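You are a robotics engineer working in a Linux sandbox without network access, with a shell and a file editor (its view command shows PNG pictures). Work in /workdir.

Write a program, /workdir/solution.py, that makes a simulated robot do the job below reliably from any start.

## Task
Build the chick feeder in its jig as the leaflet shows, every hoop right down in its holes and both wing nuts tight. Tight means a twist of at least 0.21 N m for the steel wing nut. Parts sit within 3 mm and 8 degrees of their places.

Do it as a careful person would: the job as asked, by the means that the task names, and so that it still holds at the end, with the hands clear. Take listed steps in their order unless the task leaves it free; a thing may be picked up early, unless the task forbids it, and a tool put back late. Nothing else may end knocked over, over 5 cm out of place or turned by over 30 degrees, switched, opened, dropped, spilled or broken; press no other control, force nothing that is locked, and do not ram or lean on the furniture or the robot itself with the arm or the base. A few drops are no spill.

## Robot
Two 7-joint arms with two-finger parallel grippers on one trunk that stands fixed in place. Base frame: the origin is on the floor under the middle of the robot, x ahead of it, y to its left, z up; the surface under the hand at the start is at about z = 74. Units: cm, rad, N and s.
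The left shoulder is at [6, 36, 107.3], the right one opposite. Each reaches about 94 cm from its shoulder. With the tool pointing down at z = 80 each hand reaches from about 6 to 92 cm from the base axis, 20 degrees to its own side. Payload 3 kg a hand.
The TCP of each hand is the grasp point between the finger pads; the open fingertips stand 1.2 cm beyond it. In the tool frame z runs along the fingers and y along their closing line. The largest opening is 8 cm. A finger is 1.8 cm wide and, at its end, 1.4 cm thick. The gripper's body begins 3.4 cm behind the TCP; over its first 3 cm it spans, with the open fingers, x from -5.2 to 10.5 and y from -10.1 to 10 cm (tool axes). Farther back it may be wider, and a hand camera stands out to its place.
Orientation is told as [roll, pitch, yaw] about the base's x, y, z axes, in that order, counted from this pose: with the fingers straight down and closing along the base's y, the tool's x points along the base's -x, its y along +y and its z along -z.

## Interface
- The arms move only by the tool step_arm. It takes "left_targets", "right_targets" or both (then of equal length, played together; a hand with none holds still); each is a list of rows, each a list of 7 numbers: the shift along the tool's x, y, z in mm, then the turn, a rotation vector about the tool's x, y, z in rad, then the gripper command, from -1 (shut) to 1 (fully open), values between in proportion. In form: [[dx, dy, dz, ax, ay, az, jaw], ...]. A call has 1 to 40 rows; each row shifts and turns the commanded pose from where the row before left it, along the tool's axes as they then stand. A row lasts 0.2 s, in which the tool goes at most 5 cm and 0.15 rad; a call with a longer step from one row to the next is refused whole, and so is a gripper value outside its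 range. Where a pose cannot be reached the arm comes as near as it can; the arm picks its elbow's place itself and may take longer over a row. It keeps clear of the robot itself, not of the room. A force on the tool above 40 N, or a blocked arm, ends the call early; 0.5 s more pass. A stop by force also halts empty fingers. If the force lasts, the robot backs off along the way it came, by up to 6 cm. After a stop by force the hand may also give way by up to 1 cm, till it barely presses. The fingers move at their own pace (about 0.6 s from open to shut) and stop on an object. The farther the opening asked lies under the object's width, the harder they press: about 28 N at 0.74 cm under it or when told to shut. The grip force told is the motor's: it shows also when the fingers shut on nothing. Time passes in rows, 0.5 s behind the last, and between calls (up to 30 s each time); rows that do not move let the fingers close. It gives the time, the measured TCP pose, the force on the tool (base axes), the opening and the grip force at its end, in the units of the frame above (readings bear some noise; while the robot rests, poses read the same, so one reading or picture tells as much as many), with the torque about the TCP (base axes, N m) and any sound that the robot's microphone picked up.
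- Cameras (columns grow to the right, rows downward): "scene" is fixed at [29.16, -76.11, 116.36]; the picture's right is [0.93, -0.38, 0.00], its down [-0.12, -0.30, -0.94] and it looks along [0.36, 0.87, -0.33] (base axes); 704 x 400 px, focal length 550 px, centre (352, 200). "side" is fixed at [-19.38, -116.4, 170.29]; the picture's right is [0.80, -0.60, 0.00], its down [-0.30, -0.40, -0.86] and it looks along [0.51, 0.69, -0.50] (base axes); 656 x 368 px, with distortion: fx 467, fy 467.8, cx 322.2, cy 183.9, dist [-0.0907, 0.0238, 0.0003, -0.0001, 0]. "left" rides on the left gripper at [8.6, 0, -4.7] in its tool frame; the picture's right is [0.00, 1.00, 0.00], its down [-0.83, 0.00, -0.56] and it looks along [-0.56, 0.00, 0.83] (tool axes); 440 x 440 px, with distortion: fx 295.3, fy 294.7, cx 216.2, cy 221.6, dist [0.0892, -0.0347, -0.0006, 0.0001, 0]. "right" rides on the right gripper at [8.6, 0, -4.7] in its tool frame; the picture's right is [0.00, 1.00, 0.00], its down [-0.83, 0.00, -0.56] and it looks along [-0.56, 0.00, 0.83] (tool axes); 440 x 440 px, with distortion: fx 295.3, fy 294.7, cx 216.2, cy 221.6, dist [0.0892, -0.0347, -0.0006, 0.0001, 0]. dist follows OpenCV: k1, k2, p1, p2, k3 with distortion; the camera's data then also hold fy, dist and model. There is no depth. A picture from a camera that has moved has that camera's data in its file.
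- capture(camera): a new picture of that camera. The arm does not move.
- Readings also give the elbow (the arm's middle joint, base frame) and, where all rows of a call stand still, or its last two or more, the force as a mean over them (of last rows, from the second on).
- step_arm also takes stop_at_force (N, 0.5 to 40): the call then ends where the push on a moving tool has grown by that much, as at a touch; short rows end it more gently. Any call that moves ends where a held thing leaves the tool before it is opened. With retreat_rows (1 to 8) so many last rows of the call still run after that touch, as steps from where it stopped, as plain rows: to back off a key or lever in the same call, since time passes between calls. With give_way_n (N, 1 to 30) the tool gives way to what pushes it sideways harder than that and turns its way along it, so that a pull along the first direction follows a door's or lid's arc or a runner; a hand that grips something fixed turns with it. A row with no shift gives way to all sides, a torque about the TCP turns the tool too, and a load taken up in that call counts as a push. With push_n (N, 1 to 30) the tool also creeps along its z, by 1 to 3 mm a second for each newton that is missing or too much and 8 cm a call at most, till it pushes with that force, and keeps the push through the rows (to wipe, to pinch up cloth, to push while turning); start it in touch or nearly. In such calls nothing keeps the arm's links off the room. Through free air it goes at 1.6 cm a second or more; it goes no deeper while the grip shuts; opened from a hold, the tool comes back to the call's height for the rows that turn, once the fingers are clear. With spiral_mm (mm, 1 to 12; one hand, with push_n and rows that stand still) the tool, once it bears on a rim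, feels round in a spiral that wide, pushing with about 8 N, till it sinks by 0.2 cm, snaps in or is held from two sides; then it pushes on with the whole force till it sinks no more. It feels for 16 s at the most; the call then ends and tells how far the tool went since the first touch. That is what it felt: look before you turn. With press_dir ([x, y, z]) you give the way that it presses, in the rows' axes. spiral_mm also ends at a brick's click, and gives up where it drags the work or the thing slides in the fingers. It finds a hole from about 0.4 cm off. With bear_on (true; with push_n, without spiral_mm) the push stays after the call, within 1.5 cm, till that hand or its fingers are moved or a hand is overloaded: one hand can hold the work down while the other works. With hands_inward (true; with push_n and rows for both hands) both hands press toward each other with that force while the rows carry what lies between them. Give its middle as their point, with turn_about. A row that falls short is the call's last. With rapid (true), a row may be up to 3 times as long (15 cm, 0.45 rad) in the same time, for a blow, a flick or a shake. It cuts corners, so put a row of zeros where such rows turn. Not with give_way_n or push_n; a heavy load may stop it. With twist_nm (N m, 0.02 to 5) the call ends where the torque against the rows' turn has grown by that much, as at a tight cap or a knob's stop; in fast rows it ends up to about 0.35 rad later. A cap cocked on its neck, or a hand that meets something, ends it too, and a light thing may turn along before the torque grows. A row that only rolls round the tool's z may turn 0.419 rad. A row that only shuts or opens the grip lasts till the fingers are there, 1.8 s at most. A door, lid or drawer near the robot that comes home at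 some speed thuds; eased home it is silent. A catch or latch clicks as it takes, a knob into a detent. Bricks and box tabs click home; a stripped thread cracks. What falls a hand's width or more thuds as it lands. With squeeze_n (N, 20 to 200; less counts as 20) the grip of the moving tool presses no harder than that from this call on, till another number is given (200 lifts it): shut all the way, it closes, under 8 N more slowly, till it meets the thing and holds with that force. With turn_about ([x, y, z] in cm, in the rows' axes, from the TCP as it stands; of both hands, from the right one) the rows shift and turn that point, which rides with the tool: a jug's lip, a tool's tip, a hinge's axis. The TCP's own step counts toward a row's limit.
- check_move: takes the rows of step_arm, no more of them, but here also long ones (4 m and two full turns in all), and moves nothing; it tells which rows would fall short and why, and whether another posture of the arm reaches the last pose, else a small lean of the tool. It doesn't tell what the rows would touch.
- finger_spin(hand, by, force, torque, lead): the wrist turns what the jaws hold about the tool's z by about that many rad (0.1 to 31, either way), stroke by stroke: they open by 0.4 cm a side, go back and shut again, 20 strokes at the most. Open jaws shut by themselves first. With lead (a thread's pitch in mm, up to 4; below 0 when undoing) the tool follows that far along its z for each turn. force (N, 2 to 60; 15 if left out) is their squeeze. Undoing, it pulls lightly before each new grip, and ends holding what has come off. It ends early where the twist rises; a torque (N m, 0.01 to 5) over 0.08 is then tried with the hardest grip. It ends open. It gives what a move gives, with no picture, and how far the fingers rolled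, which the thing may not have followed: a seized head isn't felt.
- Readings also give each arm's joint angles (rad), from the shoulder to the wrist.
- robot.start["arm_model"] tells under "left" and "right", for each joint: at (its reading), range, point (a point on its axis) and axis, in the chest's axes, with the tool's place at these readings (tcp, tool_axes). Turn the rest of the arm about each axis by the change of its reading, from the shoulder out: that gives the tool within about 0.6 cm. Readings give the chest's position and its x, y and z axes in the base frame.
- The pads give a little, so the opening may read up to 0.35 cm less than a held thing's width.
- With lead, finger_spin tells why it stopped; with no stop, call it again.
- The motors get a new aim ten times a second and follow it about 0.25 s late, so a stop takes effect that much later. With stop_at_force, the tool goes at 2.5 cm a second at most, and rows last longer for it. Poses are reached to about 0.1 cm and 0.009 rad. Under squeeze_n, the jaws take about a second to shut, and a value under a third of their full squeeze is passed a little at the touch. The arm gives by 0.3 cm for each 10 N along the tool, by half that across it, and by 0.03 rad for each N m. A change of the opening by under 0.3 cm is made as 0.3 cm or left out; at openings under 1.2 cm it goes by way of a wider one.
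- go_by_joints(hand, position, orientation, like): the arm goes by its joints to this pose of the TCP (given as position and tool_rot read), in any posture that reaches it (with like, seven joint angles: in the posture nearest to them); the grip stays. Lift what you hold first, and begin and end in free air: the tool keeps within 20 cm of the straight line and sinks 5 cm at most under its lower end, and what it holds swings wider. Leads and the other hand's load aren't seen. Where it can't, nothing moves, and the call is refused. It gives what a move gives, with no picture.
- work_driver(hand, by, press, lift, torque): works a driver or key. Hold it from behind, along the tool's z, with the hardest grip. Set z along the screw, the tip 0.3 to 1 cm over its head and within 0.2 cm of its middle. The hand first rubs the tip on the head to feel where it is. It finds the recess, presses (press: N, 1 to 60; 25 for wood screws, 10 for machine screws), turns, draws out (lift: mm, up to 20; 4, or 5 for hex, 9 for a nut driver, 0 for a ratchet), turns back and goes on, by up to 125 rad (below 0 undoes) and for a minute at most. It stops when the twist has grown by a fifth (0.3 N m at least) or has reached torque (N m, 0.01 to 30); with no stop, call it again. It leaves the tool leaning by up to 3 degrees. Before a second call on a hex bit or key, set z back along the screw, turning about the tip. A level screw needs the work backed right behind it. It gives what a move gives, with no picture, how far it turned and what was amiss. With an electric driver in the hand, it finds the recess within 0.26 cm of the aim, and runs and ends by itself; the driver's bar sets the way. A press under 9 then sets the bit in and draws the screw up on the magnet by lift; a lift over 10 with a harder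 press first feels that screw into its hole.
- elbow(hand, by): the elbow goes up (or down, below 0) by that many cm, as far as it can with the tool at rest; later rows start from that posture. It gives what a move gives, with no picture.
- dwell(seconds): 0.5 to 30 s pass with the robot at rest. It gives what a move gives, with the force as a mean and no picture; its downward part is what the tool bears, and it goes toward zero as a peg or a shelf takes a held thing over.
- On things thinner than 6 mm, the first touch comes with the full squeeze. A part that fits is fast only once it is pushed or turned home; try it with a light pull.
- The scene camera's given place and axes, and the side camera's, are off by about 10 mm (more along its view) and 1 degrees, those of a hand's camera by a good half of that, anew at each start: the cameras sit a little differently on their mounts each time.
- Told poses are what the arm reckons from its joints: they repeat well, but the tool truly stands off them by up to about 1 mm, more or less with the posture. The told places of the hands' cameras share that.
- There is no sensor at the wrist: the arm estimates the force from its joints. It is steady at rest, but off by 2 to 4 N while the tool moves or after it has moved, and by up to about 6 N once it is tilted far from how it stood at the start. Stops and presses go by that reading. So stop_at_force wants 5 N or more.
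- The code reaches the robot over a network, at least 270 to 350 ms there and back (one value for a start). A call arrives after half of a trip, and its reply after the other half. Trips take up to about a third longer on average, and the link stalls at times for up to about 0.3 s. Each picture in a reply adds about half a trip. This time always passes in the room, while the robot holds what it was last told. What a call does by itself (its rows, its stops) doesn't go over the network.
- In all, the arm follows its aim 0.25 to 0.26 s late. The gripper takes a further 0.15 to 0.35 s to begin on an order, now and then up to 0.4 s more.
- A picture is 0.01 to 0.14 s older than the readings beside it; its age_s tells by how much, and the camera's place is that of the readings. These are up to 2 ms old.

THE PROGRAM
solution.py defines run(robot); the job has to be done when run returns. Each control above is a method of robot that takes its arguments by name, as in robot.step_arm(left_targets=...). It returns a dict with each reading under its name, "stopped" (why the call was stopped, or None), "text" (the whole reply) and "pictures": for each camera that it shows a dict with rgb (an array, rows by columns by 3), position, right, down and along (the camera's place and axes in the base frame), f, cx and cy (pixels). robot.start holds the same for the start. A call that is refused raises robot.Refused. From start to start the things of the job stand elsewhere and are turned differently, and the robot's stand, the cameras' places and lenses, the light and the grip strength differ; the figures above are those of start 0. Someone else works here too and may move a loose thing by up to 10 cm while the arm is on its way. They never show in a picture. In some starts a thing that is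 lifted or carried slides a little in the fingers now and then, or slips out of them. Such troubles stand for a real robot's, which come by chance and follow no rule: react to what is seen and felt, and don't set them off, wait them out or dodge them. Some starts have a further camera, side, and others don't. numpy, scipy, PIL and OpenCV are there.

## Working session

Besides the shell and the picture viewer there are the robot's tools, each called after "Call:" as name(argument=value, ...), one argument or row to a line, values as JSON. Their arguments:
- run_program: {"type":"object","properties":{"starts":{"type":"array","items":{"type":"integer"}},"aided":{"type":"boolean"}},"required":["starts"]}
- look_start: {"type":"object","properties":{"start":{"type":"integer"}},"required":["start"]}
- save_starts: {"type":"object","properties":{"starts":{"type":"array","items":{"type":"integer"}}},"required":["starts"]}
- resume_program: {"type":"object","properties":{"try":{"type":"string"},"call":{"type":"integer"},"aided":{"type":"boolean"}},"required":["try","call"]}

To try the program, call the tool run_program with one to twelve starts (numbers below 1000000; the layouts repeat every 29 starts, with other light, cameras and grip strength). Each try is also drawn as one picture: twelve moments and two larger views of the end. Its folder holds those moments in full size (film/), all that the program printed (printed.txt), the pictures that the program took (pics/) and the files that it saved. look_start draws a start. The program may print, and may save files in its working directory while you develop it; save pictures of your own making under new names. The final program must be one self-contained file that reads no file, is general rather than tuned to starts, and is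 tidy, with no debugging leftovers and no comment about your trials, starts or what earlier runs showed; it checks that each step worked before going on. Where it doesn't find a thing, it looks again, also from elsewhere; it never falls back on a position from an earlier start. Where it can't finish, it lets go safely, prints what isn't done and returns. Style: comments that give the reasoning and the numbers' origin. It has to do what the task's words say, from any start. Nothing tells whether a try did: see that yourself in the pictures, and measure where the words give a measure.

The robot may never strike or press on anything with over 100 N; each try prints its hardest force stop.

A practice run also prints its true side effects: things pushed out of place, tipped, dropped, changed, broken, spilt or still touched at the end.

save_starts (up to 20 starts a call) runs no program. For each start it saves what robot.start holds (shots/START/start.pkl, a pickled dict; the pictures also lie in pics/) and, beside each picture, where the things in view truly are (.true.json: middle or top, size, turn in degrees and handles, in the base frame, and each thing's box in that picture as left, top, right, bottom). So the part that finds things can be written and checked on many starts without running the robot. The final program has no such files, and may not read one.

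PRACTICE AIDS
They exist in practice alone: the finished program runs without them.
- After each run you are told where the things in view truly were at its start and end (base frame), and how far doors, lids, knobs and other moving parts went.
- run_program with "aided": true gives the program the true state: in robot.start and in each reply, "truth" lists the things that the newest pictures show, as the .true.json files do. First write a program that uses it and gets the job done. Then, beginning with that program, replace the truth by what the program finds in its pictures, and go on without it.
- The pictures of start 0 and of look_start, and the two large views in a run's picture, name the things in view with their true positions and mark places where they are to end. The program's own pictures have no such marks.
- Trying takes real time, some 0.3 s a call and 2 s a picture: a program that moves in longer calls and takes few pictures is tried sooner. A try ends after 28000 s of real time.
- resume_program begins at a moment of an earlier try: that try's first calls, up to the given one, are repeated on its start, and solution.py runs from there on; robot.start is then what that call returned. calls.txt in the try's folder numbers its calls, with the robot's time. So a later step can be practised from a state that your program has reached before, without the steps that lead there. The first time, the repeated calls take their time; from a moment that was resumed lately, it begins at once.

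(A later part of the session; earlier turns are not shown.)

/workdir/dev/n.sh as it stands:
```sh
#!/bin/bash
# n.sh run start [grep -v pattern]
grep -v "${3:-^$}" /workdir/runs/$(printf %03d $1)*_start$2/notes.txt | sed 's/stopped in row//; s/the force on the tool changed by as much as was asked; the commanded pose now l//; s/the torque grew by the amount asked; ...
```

Call:
run_program(
  starts=[112,113,114,115,116,117,118,119,120,121,122,123],
  aided=true,
)

```text
start 112: the program ran to its end; ended at 1788 s after 916 calls; force stops 0; side effects: none; picture: runs/031_start112/film.png
truly, at the start (base frame, cm): trough partition middle [54.2, 21.9, 77.2], turned -125.0 degrees; trough partition middle [51.9, 18.6, 77.2], turned -125.0 degrees; wire hoop middle [75.7, 18.7, 77.5], turned -88.0 degrees; wire hoop middle [75.8, 15.4, 77.5], turned -88.0 degrees; wire hoop middle [75.9, 12.2, 77.5], turned -88.0 degrees; wire hoop middle [76.1, 9.0, 77.5], turned -88.0 degrees; wire hoop middle [76.2, 5.9, 77.5], turned -88.0 degrees; wire hoop middle [76.3, 2.8, 77.5], turned -88.0 degrees; wire hoop middle [76.4, -0.5, 77.5], turned -88.0 degrees; wire hoop middle [76.5, -3.6, 77.5], turned -88.0 degrees; fork bracket middle [39.6, -25.7, 80.2], turned 159.0 degrees; fork bracket middle [53.4, -5.2, 80.2], turned -178.0 degrees; red spinner bar middle [80.9, -26.3, 74.8], turned -88.0 degrees; steel wing nut middle [75.3, -16.6, 74.7], turned -84.0 degrees; steel wing nut middle [65.2, -32.2, 74.7], turned -82.0 degrees; feeder trough middle [64.0, -7.0, 77.3], turned -90.0 degrees
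truly, at the end (base frame, cm): trough partition middle [64.1, -12.6, 78.1], turned -90.0 degrees; trough partition middle [64.1, -1.4, 78.1], turned 90.0 degrees; wire hoop middle [64.2, 3.0, 80.9], turned -90.0 degrees; wire hoop middle [64.1, 0.2, 80.9], turned -90.0 degrees; wire hoop middle [64.1, -2.7, 80.9], turned -90.0 degrees; wire hoop middle [64.1, -5.5, 80.9], turned -90.0 degrees; wire hoop middle [64.1, -8.3, 80.9], turned -90.0 degrees; wire hoop middle [64.1, -11.1, 80.9], turned 90.0 degrees; wire hoop middle [64.2, -13.9, 80.9], turned 90.0 degrees; wire hoop middle [64.1, -16.6, 80.9], turned 90.0 degrees; fork bracket middle [64.1, 8.3, 81.7], turned 90.0 degrees; fork bracket middle [64.1, -22.3, 81.7], turned -91.0 degrees; red spinner bar middle [64.1, -7.0, 86.5], turned 90.0 degrees; steel wing nut middle [64.1, 9.6, 76.7], turned 122.0 degrees; steel wing nut middle [64.1, -23.6, 76.7], turned -66.0 degrees; partition block middle [53.1, 20.3, 75.0], turned -125.0 degrees
the bar is not where it was [ 80.9 -26.2  74.8] t 1738.7
the chick feeder is built
[3, 3, 2, 1, 1, 1, 1, 2] 1787.8

start 113: the program ran to its end; ended at 768 s after 443 calls; force stops 0; side effects: none; picture: runs/031_start113/film.png
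truly, at the start (base frame, cm): trough partition middle [61.6, 31.3, 77.2], turned -91.0 degrees; trough partition middle [61.5, 27.3, 77.2], turned -91.0 degrees; wire hoop middle [73.0, 29.7, 77.5], turned -84.0 degrees; wire hoop middle [73.4, 26.5, 77.5], turned -84.0 degrees; wire hoop middle [73.7, 23.3, 77.5], turned -84.0 degrees; wire hoop middle [74.0, 20.1, 77.5], turned -84.0 degrees; wire hoop middle [74.4, 16.9, 77.5], turned -84.0 degrees; wire hoop middle [74.7, 13.8, 77.5], turned -84.0 degrees; wire hoop middle [75.0, 10.5, 77.5], turned -84.0 degrees; wire hoop middle [75.3, 7.5, 77.5], turned -84.0 degrees; fork bracket middle [45.8, 4.9, 80.2], turned -160.0 degrees; fork bracket middle [65.8, -28.7, 80.2], turned -17.0 degrees; red spinner bar middle [77.5, -12.6, 74.8], turned -89.0 degrees; steel wing nut middle [68.9, -0.5, 74.7], turned -95.0 degrees; steel wing nut middle [70.8, -9.3, 74.7], turned -163.0 degrees; partition block middle [61.6, 29.3, 75.0], turned -91.0 degrees
truly, at the end (base frame, cm): trough partition middle [59.1, 8.7, 78.1], turned 90.0 degrees; trough partition middle [59.2, -2.7, 78.1], turned -90.0 degrees; wire hoop middle [59.0, 4.6, 80.9], turned -90.0 degrees; wire hoop middle [59.1, 1.7, 80.9], turned -90.0 degrees; wire hoop middle [59.1, -1.0, 80.9], turned -90.0 degrees; wire hoop middle [59.1, -3.9, 80.9], turned -90.0 degrees; wire hoop middle [59.0, -6.7, 80.9], turned -90.0 degrees; fork bracket middle [59.2, 18.4, 81.7], turned 90.0 degrees; fork bracket middle [59.0, -12.3, 81.7], turned -90.0 degrees; red spinner bar middle [77.5, -12.6, 74.8], turned -89.0 degrees; steel wing nut middle [40.6, 28.5, 75.0], turned -35.0 degrees; steel wing nut middle [45.5, -28.5, 75.0], turned -136.0 degrees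; rusty burner middle [61.5, -55.0, 75.9], turned -90.0 degrees; partition block middle [61.6, 29.2, 75.0], turned -91.0 degrees
the right arm keeps its posture: it found no way there; nothing moved
the right arm is stuck: out of reach.  Not done: left wing nut, right wing nut, setting the hoops upright, spinner bar
[2, 2, 2, 2, 2, 4, 2, 2] 767.8

start 114: the program ran to its end; ended at 801 s after 443 calls; force stops 0; side effects: none; picture: runs/031_start114/film.png
truly, at the start (base frame, cm): trough partition middle [62.7, 13.2, 77.2], turned -80.0 degrees; trough partition middle [63.4, 9.2, 77.2], turned -80.0 degrees; wire hoop middle [78.4, 11.6, 77.5], turned -95.0 degrees; wire hoop middle [78.1, 8.3, 77.5], turned -95.0 degrees; wire hoop middle [77.9, 5.1, 77.5], turned -95.0 degrees; wire hoop middle [77.6, 1.9, 77.5], turned -95.0 degrees; wire hoop middle [77.3, -1.3, 77.5], turned -95.0 degrees; wire hoop middle [77.1, -4.4, 77.5], turned -95.0 degrees; wire hoop middle [76.8, -7.7, 77.5], turned -95.0 degrees; wire hoop middle [76.6, -10.8, 77.5], turned -95.0 degrees; fork bracket middle [72.8, -43.1, 80.2], turned 63.0 degrees; fork bracket middle [53.5, -41.3, 80.2], turned 90.0 degrees; red spinner bar middle [84.1, -35.0, 74.8], turned -87.0 degrees; steel wing nut middle [78.2, -24.8, 74.7], turned -37.0 degrees; steel wing nut middle [73.7, -29.9, 74.7], turned 166.0 degrees; feeder trough middle [64.0, -17.0, 77.3], turned -90.0 degrees
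truly, at the end (base frame, cm): trough partition middle [64.0, -11.4, 78.1], turned -90.0 degrees; trough partition middle [64.0, -22.5, 78.1], turned -90.0 degrees; wire hoop middle [64.0, -7.0, 80.9], turned -90.0 degrees; wire hoop middle [64.1, -9.8, 80.9], turned -90.0 degrees; wire hoop middle [64.0, -12.6, 80.9], turned -90.0 degrees; wire hoop middle [64.0, -15.4, 80.9], turned -90.0 degrees; wire hoop middle [63.9, -18.5, 80.9], turned -90.0 degrees; wire hoop middle [63.9, -21.0, 80.9], turned -90.0 degrees; wire hoop middle [63.9, -23.7, 80.9], turned -90.0 degrees; wire hoop middle [64.0, -26.6, 80.9], turned -90.0 degrees; fork bracket middle [72.8, -43.1, 80.2], turned 63.0 degrees; fork bracket middle [46.3, -38.3, 77.0], turned 7.0 degrees; red spinner bar middle [80.2, -43.3, 74.8], turned -89.0 degrees; steel wing nut middle [40.8, -6.2, 75.0], turned -45.0 degrees; steel wing nut middle [45.0, -20.1, 75.0], turned -21.0 degrees; feeder trough middle [64.0, -16.9, 77.3], turned -90.0 degrees
the bracket slipped out of the jaws [ 57.5 -25.   87.5] t 785.6
   lies ([46.3, -38.3, 77.0], 7.0, 90)
dropped.  Not done: bracket 1, bracket 2, left wing nut, right wing nut, setting the hoops upright, spinner bar
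[2, 3, 3, 1, 2, 2, 5, 2] 800.3

start 115: the program ran to its end; ended at 63 s after 36 calls; force stops 0; side effects: none; picture: runs/031_start115/film.png
truly, at the start (base frame, cm): trough partition middle [58.5, 19.0, 77.2], turned -113.0 degrees; trough partition middle [56.9, 15.3, 77.2], turned -113.0 degrees; wire hoop middle [80.8, 31.6, 77.5], turned -87.0 degrees; wire hoop middle [81.0, 28.3, 77.5], turned -87.0 degrees; wire hoop middle [81.2, 25.1, 77.5], turned -87.0 degrees; wire hoop middle [81.3, 21.9, 77.5], turned -87.0 degrees; wire hoop middle [81.5, 18.7, 77.5], turned -87.0 degrees; wire hoop middle [81.7, 15.7, 77.5], turned -87.0 degrees; wire hoop middle [81.9, 12.4, 77.5], turned -87.0 degrees; wire hoop middle [82.1, 9.3, 77.5], turned -87.0 degrees; fork bracket middle [62.2, -29.2, 80.2], turned -136.0 degrees; fork bracket middle [50.3, -17.8, 80.2], turned -126.0 degrees; red spinner bar middle [87.4, -24.6, 74.8], turned -106.0 degrees; steel wing nut middle [78.8, -5.4, 74.7], turned 7.0 degrees; steel wing nut middle [77.7, -16.2, 74.7], turned -151.0 degrees; feeder trough middle [69.0, -2.0, 77.3], turned -90.0 degrees
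truly, at the end (base frame, cm): trough partition middle [58.5, 19.0, 77.2], turned -113.0 degrees; trough partition middle [56.9, 15.3, 77.2], turned -113.0 degrees; wire hoop middle [80.8, 31.6, 77.5], turned -87.0 degrees; wire hoop middle [81.0, 28.3, 77.5], turned -87.0 degrees; wire hoop middle [81.2, 25.1, 77.5], turned -87.0 degrees; wire hoop middle [81.3, 21.9, 77.5], turned -87.0 degrees; wire hoop middle [81.5, 18.7, 77.5], turned -87.0 degrees; wire hoop middle [81.7, 15.7, 77.5], turned -87.0 degrees; wire hoop middle [81.9, 12.4, 77.5], turned -87.0 degrees; wire hoop middle [82.1, 9.3, 77.5], turned -87.0 degrees; fork bracket middle [62.2, -29.2, 80.2], turned -136.0 degrees; fork bracket middle [50.3, -17.8, 80.2], turned -126.0 degrees; red spinner bar middle [87.4, -24.6, 74.8], turned -106.0 degrees; steel wing nut middle [78.8, -5.4, 74.7], turned 7.0 degrees; steel wing nut middle [77.7, -16.2, 74.7], turned -151.0 degrees; partition block middle [57.7, 17.2, 75.0], turned -113.0 degrees
the camera's calibration does not fit.  Not done: finding the parts, standing the wing nuts up, partition 1, partition 2, hoop 1, hoop 2, hoop 3, hoop 4, hoop 5, hoop 6, hoop 7, hoop 8, bracket 1, bracket 2, left wing nut, right wing nut, setting the hoops upright, spinner bar
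[1, 1, 1, 1, 1, 1, 1, 1] 62.7

start 116: the program ran to its end; ended at 2146 s after 1051 calls; force stops 0; side effects: none; picture: runs/031_start116/film.png
truly, at the start (base frame, cm): trough partition middle [52.9, 24.0, 77.2], turned -100.0 degrees; trough partition middle [52.2, 20.1, 77.2], turned -100.0 degrees; wire hoop middle [82.2, 28.4, 77.5], turned -91.0 degrees; wire hoop middle [82.1, 25.1, 77.5], turned -91.0 degrees; wire hoop middle [82.1, 21.9, 77.5], turned -91.0 degrees; wire hoop middle [82.0, 18.7, 77.5], turned -91.0 degrees; wire hoop middle [81.9, 15.5, 77.5], turned -91.0 degrees; wire hoop middle [81.8, 12.4, 77.5], turned -91.0 degrees; wire hoop middle [81.8, 9.1, 77.5], turned -91.0 degrees; wire hoop middle [81.7, 6.0, 77.5], turned -91.0 degrees; fork bracket middle [48.6, -26.9, 80.2], turned 17.0 degrees; fork bracket middle [61.9, -33.5, 80.2], turned -109.0 degrees; red spinner bar middle [82.6, -13.5, 74.8], turned -93.0 degrees; steel wing nut middle [72.2, -2.3, 75.0], turned -84.0 degrees; steel wing nut middle [71.8, -13.7, 74.7], turned 79.0 degrees; partition block middle [52.6, 22.0, 75.0], turned -100.0 degrees
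truly, at the end (base frame, cm): trough partition middle [64.0, 3.6, 78.1], turned -90.0 degrees; trough partition middle [64.1, -7.5, 78.1], turned -90.0 degrees; wire hoop middle [64.0, 8.0, 80.9], turned -90.0 degrees; wire hoop middle [64.0, 5.2, 80.9], turned -90.0 degrees; wire hoop middle [64.1, 2.4, 80.9], turned -90.0 degrees; wire hoop middle [64.1, -0.4, 80.9], turned -90.0 degrees; wire hoop middle [64.1, -3.2, 80.9], turned -90.0 degrees; wire hoop middle [64.1, -6.0, 80.9], turned -90.0 degrees; wire hoop middle [64.1, -8.8, 80.9], turned -90.0 degrees; wire hoop middle [64.1, -11.8, 80.9], turned -90.0 degrees; fork bracket middle [64.0, 13.5, 81.7], turned 90.0 degrees; fork bracket middle [64.1, -17.3, 81.7], turned -90.0 degrees; red spinner bar middle [64.1, -2.1, 86.5], turned -90.0 degrees; steel wing nut middle [64.1, 14.7, 76.7], turned 112.0 degrees; steel wing nut middle [64.0, -18.5, 76.7], turned 119.0 degrees; partition block middle [52.6, 22.0, 75.0], turned -99.0 degrees
the nut slipped out of the jaws [ 39.5 -13.5  75.1] t 256.0
   lies ([42.2, -16.3, 74.7], -47.0, 90)
the chick feeder is built
[2, 1, 2, 2, 1, 1, 1, 1] 2145.2

start 117: the program ran to its end; ended at 2018 s after 1005 calls; force stops 0; side effects: none; picture: runs/031_start117/film.png
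truly, at the start (base frame, cm): trough partition middle [51.3, 15.6, 77.2], turned -100.0 degrees; trough partition middle [50.6, 11.7, 77.2], turned -100.0 degrees; wire hoop middle [75.8, 7.0, 77.5], turned -89.0 degrees; wire hoop middle [75.8, 3.7, 77.5], turned -89.0 degrees; wire hoop middle [75.9, 0.5, 77.5], turned -89.0 degrees; wire hoop middle [76.0, -2.7, 77.5], turned -89.0 degrees; wire hoop middle [76.1, -5.9, 77.5], turned -89.0 degrees; wire hoop middle [76.2, -9.0, 77.5], turned -89.0 degrees; wire hoop middle [76.2, -12.3, 77.5], turned -89.0 degrees; wire hoop middle [76.3, -15.4, 77.5], turned -89.0 degrees; fork bracket middle [51.3, -38.7, 80.2], turned -86.0 degrees; fork bracket middle [62.4, -48.1, 80.2], turned -7.0 degrees; red spinner bar middle [84.1, -35.3, 74.8], turned 14.0 degrees; steel wing nut middle [67.3, -11.5, 74.7], turned 170.0 degrees; steel wing nut middle [71.4, -22.2, 74.7], turned 14.0 degrees; partition block middle [50.9, 13.7, 75.0], turned -100.0 degrees
truly, at the end (base frame, cm): trough partition middle [59.1, -6.5, 78.1], turned -90.0 degrees; trough partition middle [59.1, -17.6, 78.1], turned -90.0 degrees; wire hoop middle [59.0, -2.4, 80.9], turned -90.0 degrees; wire hoop middle [59.0, -5.2, 80.9], turned -90.0 degrees; wire hoop middle [59.0, -7.9, 80.9], turned -90.0 degrees; wire hoop middle [59.1, -10.8, 80.9], turned -90.0 degrees; wire hoop middle [59.2, -13.6, 80.9], turned -90.0 degrees; wire hoop middle [59.1, -16.0, 80.9], turned -90.0 degrees; wire hoop middle [59.1, -19.1, 80.9], turned -90.0 degrees; wire hoop middle [59.2, -21.9, 80.9], turned -90.0 degrees; fork bracket middle [59.0, -27.3, 81.7], turned -90.0 degrees; fork bracket middle [59.1, 3.3, 81.7], turned 89.0 degrees; red spinner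 bar middle [59.1, -12.0, 86.5], turned 90.0 degrees; steel wing nut middle [59.1, 4.5, 76.7], turned -44.0 degrees; steel wing nut middle [59.1, -28.7, 76.7], turned 130.0 degrees; partition block middle [51.0, 13.7, 75.0], turned -99.0 degrees
the chick feeder is built
[1, 1, 1, 1, 1, 8, 0, 0] 2017.6

start 118: the program ran to its end; ended at 789 s after 461 calls; force stops 0; side effects: none; picture: runs/031_start118/film.png
truly, at the start (base frame, cm): trough partition middle [58.3, 29.9, 77.2], turned -89.0 degrees; trough partition middle [58.3, 25.9, 77.2], turned -89.0 degrees; wire hoop middle [73.5, 24.0, 77.5], turned -95.0 degrees; wire hoop middle [73.3, 20.7, 77.5], turned -95.0 degrees; wire hoop middle [73.0, 17.5, 77.5], turned -95.0 degrees; wire hoop middle [72.7, 14.3, 77.5], turned -95.0 degrees; wire hoop middle [72.5, 11.1, 77.5], turned -95.0 degrees; wire hoop middle [72.2, 8.0, 77.5], turned -95.0 degrees; wire hoop middle [72.0, 4.7, 77.5], turned -95.0 degrees; wire hoop middle [71.7, 1.6, 77.5], turned -95.0 degrees; fork bracket middle [38.2, -25.6, 80.2], turned 153.0 degrees; fork bracket middle [44.3, -12.5, 80.2], turned 135.0 degrees; red spinner bar middle [77.6, -15.9, 74.8], turned 89.0 degrees; steel wing nut middle [68.3, -7.5, 74.7], turned -33.0 degrees; steel wing nut middle [71.9, -15.5, 75.0], turned -129.0 degrees; feeder trough middle [59.0, -2.0, 77.3], turned -90.0 degrees
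truly, at the end (base frame, cm): trough partition middle [59.1, 3.5, 78.1], turned -90.0 degrees; trough partition middle [59.1, -7.6, 78.1], turned -90.0 degrees; wire hoop middle [59.1, 7.9, 80.9], turned -90.0 degrees; wire hoop middle [59.1, 5.1, 80.9], turned -90.0 degrees; wire hoop middle [59.1, 2.4, 80.9], turned -90.0 degrees; wire hoop middle [59.1, -0.5, 80.9], turned -90.0 degrees; wire hoop middle [59.0, -3.3, 80.9], turned -90.0 degrees; wire hoop middle [59.1, -6.1, 80.9], turned -90.0 degrees; wire hoop middle [74.2, 11.2, 77.4], turned -87.0 degrees; wire hoop middle [74.3, 9.1, 77.4], turned -87.0 degrees; fork bracket middle [38.2, -25.6, 80.2], turned 153.0 degrees; fork bracket middle [44.3, -12.5, 80.2], turned 135.0 degrees; red spinner bar middle [77.6, -15.9, 74.8], turned 89.0 degrees; steel wing nut middle [44.4, 0.6, 75.0], turned 63.0 degrees; steel wing nut middle [58.0, -35.0, 75.0], turned 45.0 degrees; partition block middle [58.3, 28.0, 75.0], turned -89.0 degrees
the hoop was not between the jaws [71.9  5.  80.3] t 649.0
the hoop was not between the jaws [72.5  6.7 80.3] t 673.3
the hoop could not be reached without touching something [73.1  7.1 80.1] t 687.9
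the hoop was not between the jaws [73.2  8.4 80.2] t 712.9
the hoop could not be reached without touching something [73.7  8.9 80.1] t 727.6
the hoop could not be reached without touching something [73.7  8.9 80.1] t 742.2
the hoop could not be reached without touching something [73.7  9.  80.1] t 757.1
the hoop was not between the jaws [73.7 10.3 80.3] t 780.7
8.  Not done: hoop 7, hoop 8, bracket 1, bracket 2, left wing nut, right wing nut, setting the hoops upright, spinner bar
[3, 2, 3, 2, 2, 2, 13, 13] 788.7

start 119: the program ran to its end; ended at 730 s after 415 calls; force stops 0; side effects: none; picture: runs/031_start119/film.png
truly, at the start (base frame, cm): trough partition middle [64.1, 24.0, 77.2], turned -113.0 degrees; trough partition middle [62.5, 20.3, 77.2], turned -113.0 degrees; wire hoop middle [80.1, 24.4, 77.5], turned -100.0 degrees; wire hoop middle [79.5, 21.1, 77.5], turned -100.0 degrees; wire hoop middle [79.0, 18.0, 77.5], turned -100.0 degrees; wire hoop middle [78.4, 14.8, 77.5], turned -100.0 degrees; wire hoop middle [77.8, 11.7, 77.5], turned -100.0 degrees; wire hoop middle [77.3, 8.6, 77.5], turned -100.0 degrees; wire hoop middle [76.7, 5.4, 77.5], turned -100.0 degrees; wire hoop middle [76.1, 2.3, 77.5], turned -100.0 degrees; fork bracket middle [74.8, -9.2, 80.2], turned -75.0 degrees; fork bracket middle [46.8, -8.6, 80.2], turned -168.0 degrees; red spinner bar middle [64.8, -33.0, 74.8], turned -4.0 degrees; steel wing nut middle [71.9, -19.2, 74.7], turned 57.0 degrees; steel wing nut middle [81.8, -26.7, 74.7], turned -88.0 degrees; feeder trough middle [64.0, -7.0, 77.3], turned -90.0 degrees
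truly, at the end (base frame, cm): trough partition middle [64.0, -12.6, 78.1], turned -90.0 degrees; trough partition middle [64.0, -1.4, 78.1], turned -90.0 degrees; wire hoop middle [64.1, 2.9, 80.9], turned -90.0 degrees; wire hoop middle [64.0, 0.2, 80.9], turned -90.0 degrees; wire hoop middle [63.9, -2.6, 80.9], turned -90.0 degrees; wire hoop middle [64.0, -5.5, 80.9], turned -90.0 degrees; wire hoop middle [64.0, -8.3, 80.9], turned -90.0 degrees; wire hoop middle [63.9, -11.1, 80.9], turned -90.0 degrees; wire hoop middle [64.0, -13.9, 80.9], turned -90.0 degrees; wire hoop middle [76.1, 2.3, 77.5], turned -100.0 degrees; fork bracket middle [74.8, -9.2, 80.2], turned -75.0 degrees; fork bracket middle [46.8, -8.6, 80.2], turned -168.0 degrees; red spinner bar middle [64.8, -33.0, 74.8], turned -4.0 degrees; steel wing nut middle [44.9, 0.9, 75.0], turned -20.0 degrees; steel wing nut middle [40.6, -21.6, 75.0], turned -136.0 degrees; partition block middle [63.3, 22.2, 75.0], turned -112.0 degrees
the hoop is out of the hands' reach [76.2  2.3 80.2] t 677.0
the hoop is out of the hands' reach [76.1  2.4 80.2] t 686.1
the hoop is out of the hands' reach [76.1  2.4 80.2] t 691.4
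the hoop is out of the hands' reach [76.1  2.4 80.2] t 696.7
the hoop is out of the hands' reach [76.1  2.4 80.2] t 702.0
the hoop is out of the hands' reach [76.1  2.4 80.2] t 707.5
the hoop is out of the hands' reach [76.1  2.4 80.2] t 712.9
the hoop is out of the hands' reach [76.1  2.4 80.2] t 719.7
8.  Not done: hoop 8, bracket 1, bracket 2, left wing nut, right wing nut, setting the hoops upright, spinner bar
[2, 3, 3, 2, 2, 2, 2, 1] 729.8

start 120: the program ran to its end; ended at 2146 s after 1034 calls; force stops 0; side effects: none; picture: runs/031_start120/film.png
truly, at the start (base frame, cm): trough partition middle [47.6, 34.4, 77.2], turned -69.0 degrees; trough partition middle [49.0, 30.7, 77.2], turned -69.0 degrees; wire hoop middle [72.4, 32.6, 77.5], turned -93.0 degrees; wire hoop middle [72.3, 29.3, 77.5], turned -93.0 degrees; wire hoop middle [72.1, 26.1, 77.5], turned -93.0 degrees; wire hoop middle [71.9, 23.0, 77.5], turned -93.0 degrees; wire hoop middle [71.8, 19.8, 77.5], turned -93.0 degrees; wire hoop middle [71.6, 16.7, 77.5], turned -93.0 degrees; wire hoop middle [71.5, 13.4, 77.5], turned -93.0 degrees; wire hoop middle [71.3, 10.3, 77.5], turned -93.0 degrees; fork bracket middle [72.8, -12.4, 80.2], turned 64.0 degrees; fork bracket middle [50.5, -33.0, 80.2], turned 159.0 degrees; red spinner bar middle [78.6, -15.5, 74.8], turned -89.0 degrees; steel wing nut middle [71.0, 2.3, 74.7], turned 131.0 degrees; steel wing nut middle [70.5, -21.7, 74.7], turned 61.0 degrees; partition block middle [48.3, 32.6, 75.0], turned -69.0 degrees
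truly, at the end (base frame, cm): trough partition middle [59.1, 8.5, 78.1], turned -90.0 degrees; trough partition middle [59.1, -2.7, 78.1], turned -90.0 degrees; wire hoop middle [59.1, 7.3, 80.9], turned -90.0 degrees; wire hoop middle [59.1, 4.5, 80.9], turned -90.0 degrees; wire hoop middle [59.1, 1.7, 80.9], turned -90.0 degrees; wire hoop middle [59.1, -1.1, 80.9], turned -90.0 degrees; wire hoop middle [59.1, -4.0, 80.9], turned -90.0 degrees; wire hoop middle [59.0, -6.7, 80.9], turned -90.0 degrees; fork bracket middle [59.1, 18.2, 81.7], turned 90.0 degrees; fork bracket middle [59.0, -12.4, 81.7], turned -89.0 degrees; red spinner bar middle [59.0, 2.8, 86.5], turned -90.0 degrees; steel wing nut middle [59.1, 19.5, 76.7], turned -50.0 degrees; steel wing nut middle [59.1, -13.7, 76.7], turned 112.0 degrees; partition block middle [48.3, 32.6, 75.0], turned -69.0 degrees; rusty burner middle [61.5, -55.0, 75.9], turned -90.0 degrees
the nut is not where it seemed to be [ 40.1 -20.3  75.4] t 346.8
the chick feeder is built
[1, 3, 2, 4, 4, 2, 1, 3] 2145.8

start 121: the program ran to its end; ended at 2036 s after 1086 calls; force stops 0; side effects: none; picture: runs/031_start121/film.png
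truly, at the start (base frame, cm): trough partition middle [56.9, 28.3, 77.2], turned -123.0 degrees; trough partition middle [54.7, 24.9, 77.2], turned -123.0 degrees; wire hoop middle [75.7, 20.4, 77.5], turned -95.0 degrees; wire hoop middle [75.4, 17.2, 77.5], turned -95.0 degrees; wire hoop middle [75.2, 14.0, 77.5], turned -95.0 degrees; wire hoop middle [74.9, 10.8, 77.5], turned -95.0 degrees; wire hoop middle [74.6, 7.6, 77.5], turned -95.0 degrees; wire hoop middle [74.4, 4.5, 77.5], turned -95.0 degrees; wire hoop middle [74.1, 1.2, 77.5], turned -95.0 degrees; wire hoop middle [73.9, -1.9, 77.5], turned -95.0 degrees; fork bracket middle [45.0, -21.7, 80.2], turned -158.0 degrees; fork bracket middle [52.6, -46.6, 80.2], turned -77.0 degrees; red spinner bar middle [78.2, -24.4, 74.8], turned -90.0 degrees; steel wing nut middle [71.5, -22.7, 74.7], turned -70.0 degrees; steel wing nut middle [72.8, -16.4, 74.7], turned -134.0 degrees; partition block middle [55.8, 26.6, 75.0], turned -123.0 degrees
truly, at the end (base frame, cm): trough partition middle [59.1, -12.6, 78.1], turned -90.0 degrees; trough partition middle [59.1, -1.4, 78.1], turned -90.0 degrees; wire hoop middle [59.0, 2.7, 80.9], turned -90.0 degrees; wire hoop middle [59.1, -0.1, 80.9], turned -90.0 degrees; wire hoop middle [59.1, -2.9, 80.9], turned -90.0 degrees; wire hoop middle [59.1, -5.7, 80.9], turned -90.0 degrees; wire hoop middle [59.1, -8.5, 80.9], turned -90.0 degrees; wire hoop middle [59.2, -11.3, 80.9], turned -90.0 degrees; wire hoop middle [59.2, -14.1, 80.9], turned -90.0 degrees; wire hoop middle [59.1, -16.9, 80.9], turned -90.0 degrees; fork bracket middle [59.1, 8.4, 81.7], turned 85.0 degrees; fork bracket middle [59.1, -22.4, 81.7], turned -90.0 degrees; red spinner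 bar middle [59.0, -7.0, 86.5], turned -90.0 degrees; steel wing nut middle [59.1, -23.6, 76.7], turned 116.0 degrees; steel wing nut middle [59.1, 9.6, 76.7], turned -61.0 degrees; partition block middle [55.8, 26.6, 75.0], turned -123.0 degrees
the nut is not where it was [44.3  0.5 73.9] t 1329.0
the chick feeder is built
[1, 1, 0, 1, 2, 0, 0, 0] 2035.0

start 122: the program ran to its end; ended at 2295 s after 1101 calls; force stops 0; side effects: none; picture: runs/031_start122/film.png
truly, at the start (base frame, cm): trough partition middle [54.1, 24.3, 77.2], turned -82.0 degrees; trough partition middle [54.7, 20.4, 77.2], turned -82.0 degrees; wire hoop middle [70.7, 19.4, 77.5], turned -78.0 degrees; wire hoop middle [71.4, 16.2, 77.5], turned -78.0 degrees; wire hoop middle [72.0, 13.0, 77.5], turned -78.0 degrees; wire hoop middle [72.7, 9.9, 77.5], turned -78.0 degrees; wire hoop middle [73.3, 6.8, 77.5], turned -78.0 degrees; wire hoop middle [74.0, 3.7, 77.5], turned -78.0 degrees; wire hoop middle [74.6, 0.5, 77.5], turned -78.0 degrees; wire hoop middle [75.3, -2.5, 77.5], turned -78.0 degrees; fork bracket middle [69.7, -38.3, 80.2], turned 76.0 degrees; fork bracket middle [50.1, -39.2, 80.2], turned 22.0 degrees; red spinner bar middle [80.0, -29.4, 74.8], turned -91.0 degrees; steel wing nut middle [69.7, -14.9, 75.0], turned -74.0 degrees; steel wing nut middle [72.7, -23.8, 74.7], turned -96.0 degrees; partition block middle [54.4, 22.4, 75.0], turned -82.0 degrees
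truly, at the end (base frame, cm): trough partition middle [59.1, -6.4, 78.1], turned -90.0 degrees; trough partition middle [59.1, -17.5, 78.1], turned -90.0 degrees; wire hoop middle [59.0, -2.3, 80.9], turned -90.0 degrees; wire hoop middle [59.0, -5.0, 80.9], turned -90.0 degrees; wire hoop middle [59.2, -7.9, 80.9], turned -90.0 degrees; wire hoop middle [59.1, -10.6, 80.9], turned -90.0 degrees; wire hoop middle [59.2, -13.4, 80.9], turned -90.0 degrees; wire hoop middle [59.2, -16.3, 80.9], turned -90.0 degrees; wire hoop middle [59.2, -19.1, 80.9], turned -90.0 degrees; wire hoop middle [59.2, -21.8, 80.9], turned -90.0 degrees; fork bracket middle [59.1, 3.4, 81.7], turned 89.0 degrees; fork bracket middle [59.1, -27.4, 81.7], turned -91.0 degrees; red spinner bar middle [59.1, -12.0, 86.5], turned -90.0 degrees; steel wing nut middle [59.1, 4.7, 76.7], turned 114.0 degrees; steel wing nut middle [59.1, -28.5, 76.7], turned -61.0 degrees; partition block middle [54.3, 22.5, 75.0], turned -82.0 degrees
the nut slipped out of the jaws [52.5  0.6 91.6] t 835.2
   lies ([50.6, -8.1, 74.6], 171.0, 117)
the chick feeder is built
[1, 1, 2, 1, 1, 1, 1, 1] 2294.4

start 123: the program ran to its end; ended at 1456 s after 803 calls; force stops 0; side effects: none; picture: runs/031_start123/film.png
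truly, at the start (base frame, cm): trough partition middle [52.9, 21.9, 77.2], turned -91.0 degrees; trough partition middle [52.9, 17.9, 77.2], turned -91.0 degrees; wire hoop middle [72.3, 22.4, 77.5], turned -94.0 degrees; wire hoop middle [72.1, 19.1, 77.5], turned -94.0 degrees; wire hoop middle [71.8, 15.9, 77.5], turned -94.0 degrees; wire hoop middle [71.6, 12.7, 77.5], turned -94.0 degrees; wire hoop middle [71.4, 9.5, 77.5], turned -94.0 degrees; wire hoop middle [71.2, 6.4, 77.5], turned -94.0 degrees; wire hoop middle [70.9, 3.1, 77.5], turned -94.0 degrees; wire hoop middle [70.7, 0.0, 77.5], turned -94.0 degrees; fork bracket middle [58.1, -41.4, 80.2], turned -95.0 degrees; fork bracket middle [48.4, -24.9, 80.2], turned 162.0 degrees; red spinner bar middle [70.0, -33.2, 74.8], turned 0.0 degrees; steel wing nut middle [71.1, -11.9, 74.7], turned 103.0 degrees; steel wing nut middle [78.6, -9.0, 74.7], turned 148.0 degrees; partition block middle [52.9, 19.9, 75.0], turned -91.0 degrees
truly, at the end (base frame, cm): trough partition middle [58.9, -1.4, 78.1], turned -90.0 degrees; trough partition middle [58.9, -12.7, 78.1], turned -90.0 degrees; wire hoop middle [58.8, 3.1, 80.9], turned -90.0 degrees; wire hoop middle [58.9, 0.3, 80.9], turned -90.0 degrees; wire hoop middle [58.8, -2.5, 80.9], turned -90.0 degrees; wire hoop middle [58.8, -5.3, 80.9], turned -90.0 degrees; wire hoop middle [58.8, -8.1, 80.9], turned -90.0 degrees; wire hoop middle [58.8, -10.9, 80.9], turned -90.0 degrees; wire hoop middle [58.8, -13.7, 80.9], turned -90.0 degrees; wire hoop middle [58.9, -16.5, 80.9], turned -90.0 degrees; fork bracket middle [58.9, -22.4, 81.7], turned -90.0 degrees; fork bracket middle [58.9, 8.3, 81.7], turned 91.0 degrees; red spinner bar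 middle [70.0, -33.2, 74.8], turned 0.0 degrees; steel wing nut middle [58.9, -21.0, 76.4], turned -63.0 degrees; steel wing nut middle [58.9, 9.6, 76.7], turned -50.0 degrees; partition block middle [52.9, 19.9, 75.0], turned -90.0 degrees
the nut slipped out of the jaws [40.2 -6.1 77.3] t 174.1
   lies ([38.1, -5.3, 74.7], -139.0, 90)
the nut slipped out of the jaws [ 59.  -23.6  91.6] t 1234.3
   lies ([58.9, -21.0, 76.4], -63.0, 90)
the nut is not where it seemed to be [ 95.6 -26.4  74. ] t 1345.8
the nut is not where it seemed to be [ 91.2 -26.4  74. ] t 1355.4
the nut is not to be found.  Not done: right wing nut, setting the hoops upright, spinner bar
[8, 8, 8, 8, 8, 8, 8, 8] 1454.9
```

```bash
cd /workdir
dev/n.sh 31 113 | tail -12; echo; W=200 dev/n.sh 31 118 | tail -60
```

```text
 736 #138 trough right [-0.01 -0.02  0.  ] -0.24
 736 #138 hold bracket 0.90 [ 0.04  0.1  -0.17] [-0.1 -0.3 -0.2]
 739 #139 trough right [-0.02  0.02 -0.02] 0.04
 739 #139 hold bracket 0.91 [-0.03 -0.05  0.01] [ 0.1  0.1 -0.1]
 746 #139 probe [0. 0. 0.] False 0.41 F [ 0.  -0.1 -3.5]
 749 #139 home False -0.18 F [-0.9 -0.7 -1.6]
 755 #140 trough right [-0.02 -0.    0.02] 0.00
 755 #140 inspect bracket 0.80 [-0.13 -0.06  0.05] [-0.6  0.7  0.8] [([59.0, -12.3, 81.7], -90.0, 0)]
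 760 #141 STUCK right out of reach at [41.36 28.4  82.33] for [40.614 29.28  82.347] [ 0.817  0.951  0.335  1.292 -0.241  0.995  1.114] t hand out of reach, approached as
right joints allow a turn about the tool's z of: [1.047, -0.175]
chest position: [-0.02, -0.0, 107.31]
chest axes: [[1.0, 0.0, 0.0], [0.0, 1.0, 0.0], [0.0, 0.0, 1.0]]

 577 #106 home False 0.13 F [-2.5  1.2  7.7]
 585 #108 trough right [ 0.   -0.01 -0.  ] -0.01
 585 #108 trough left [0.01 0.03 0.01] 0.03
 585 #108 inspect hoop 0.90 [ 0.03 -0.23  0.04] [ 2.9 -0.6 -0.2] [([59.0, -3.3, 80.9], -90.0, 2)]
 585 #108 plan hoop ('left', np.float64(1.9), array([72.3,  8.2, 80.2]))
 592 #110 refit hoop 0.94 43 moved [-0.12 -0.05  0.  ] 1.0
 592 #110 refit hoop 0.84 55 moved [-0.11 -0.12 -0.  ] 1.4
 599 #111 refit hoop 0.88 29 moved [0. 0. 0.] 0.2
 601 #111 grip 0.26
 609 #113 trough right [ 0.03  0.02 -0.01] 0.00
 609 #113 trough left [ 0.   -0.03 -0.01] 0.04
 609 #113 hold hoop 0.90 [-0.01  0.02  0.05] [0.4 0.8 0.4]
 612 #115 trough right [ 0.  0. -0.] -0.01
 612 #115 trough left [-0.02 -0.02  0.  ] -0.04
 612 #115 hold hoop 0.91 [ 0.    0.01 -0.  ] [ 0.6 -1.1  0.1]
 618 #115 probe [0. 0. 0.] False 0.44 F [ 0.2 -0.3  0.5]
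 620 #115 home False 0.09 F [-1.3 -0.3  6. ]
 627 #117 trough right [ 0.01  0.03 -0.  ] 0.05
 627 #117 trough left [ 0.02  0.06 -0.01] 0.06
 627 #117 inspect hoop 0.84 [ 0.04 -0.22  0.05] [ 3.3 -0.7  0.6] [([59.1, -6.1, 80.9], -90.0, 2)]
 627 #117 plan hoop ('left', np.float64(1.9), array([72.1,  4.8, 80.2]))
 635 #119 refit hoop 0.87 53 moved [-0.23 -1.12 -0.09] 13.6
 635 #119 refit hoop 0.95 43 moved [-0.03  1.06 -0.1 ] 12.6
 646 #119 grip 0.91
 649 #119 MISHAP the hoop was not between the jaws [71.922  5.023 80.293]
 653 #121 plan hoop ('left', np.float64(1.9), array([72.6,  6.7, 80.2]))
 658 #123 refit hoop 0.88 53 moved [-0.16 -1.27 -0.12] 13.3
 658 #123 refit hoop 0.95 44 moved [ 0.02  1.07 -0.09] 12.8
 671 #123 grip 0.68
 673 #123 MISHAP the hoop was not between the jaws [72.458  6.69  80.259]
 677 #125 plan hoop ('left', np.float64(1.9), array([73.3,  8.4, 80.2]))
 683 #127 refit hoop 0.88 55 moved [-0.14 -1.28 -0.13] 13.7
 683 #127 refit hoop 0.94 44 moved [-0.09  1.07 -0.08] 13.0
 687 #127 STOP  7 (left hand): i [74.51  6.82 81.44] F[ 0.  -0.1  1.1]
 688 #127 MISHAP the hoop could not be reached without touching something [73.118  7.115 80.102]
 692 #129 plan hoop ('left', np.float64(1.9), array([73.3,  8.4, 80.2]))
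 697 #131 refit hoop 0.87 55 moved [-0.09 -1.28 -0.17] 13.5
 697 #131 refit hoop 0.93 43 moved [-0.06  1.07 -0.12] 12.8
 710 #131 grip 0.73
 713 #131 MISHAP the hoop was not between the jaws [73.203  8.438 80.218]
 717 #133 plan hoop ('left', np.float64(1.9), array([73.8, 10.1, 80.2]))
 722 #135 refit hoop 0.82 56 moved [-0.14 -1.26 -0.11] 13.7
 722 #135 refit hoop 0.94 44 moved [-0.08  1.09 -0.07] 13.0
 726 #135 STOP  7 (left hand): i [75.17  8.67 81.46] F[-0.7 -0.4  0.9]
 728 #135 MISHAP the hoop could not be reached without touching something [73.688  8.883 80.125]
 732 #137 plan hoop ('left', np.float64(1.9), array([73.8, 10.1, 80.2]))
 737 #139 refit hoop 0.84 55 moved [-0.13 -1.26 -0.11] 13.7
 737 #139 refit hoop 0.95 44 moved [-0.14  1.09 -0.07] 13.0
 741 #139 STOP  7 (left hand): i [75.13  8.63 81.35] F[-0.5 -1.2 -0.7]
 742 #139 MISHAP the hoop could not be reached without touching something [73.678  8.883 80.123]
 746 #141 plan hoop ('left', np.float64(1.9), array([73.8, 10.3, 80.2]))
 752 #143 refit hoop 0.83 55 moved [-0.11 -1.3  -0.13] 13.8
 752 #143 refit hoop 0.94 43 moved [-0.12  1.05 -0.11] 12.8
 756 #143 STOP  7 (left hand): i [75.2   8.72 81.45] F[ 0.1 -0.6  1.1]
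 757 #143 MISHAP the hoop could not be reached without touching something [73.706  8.978 80.099]
 761 #145 plan hoop ('left', np.float64(1.9), array([73.8, 10.3, 80.2]))
 766 #147 refit hoop 0.83 55 moved [-0.07 -1.29 -0.13] 13.7
 766 #147 refit hoop 0.94 43 moved [-0.08  1.06 -0.11] 12.8
 778 #147 grip 0.96
 781 #147 MISHAP the hoop was not between the jaws [73.711 10.311 80.258]
```

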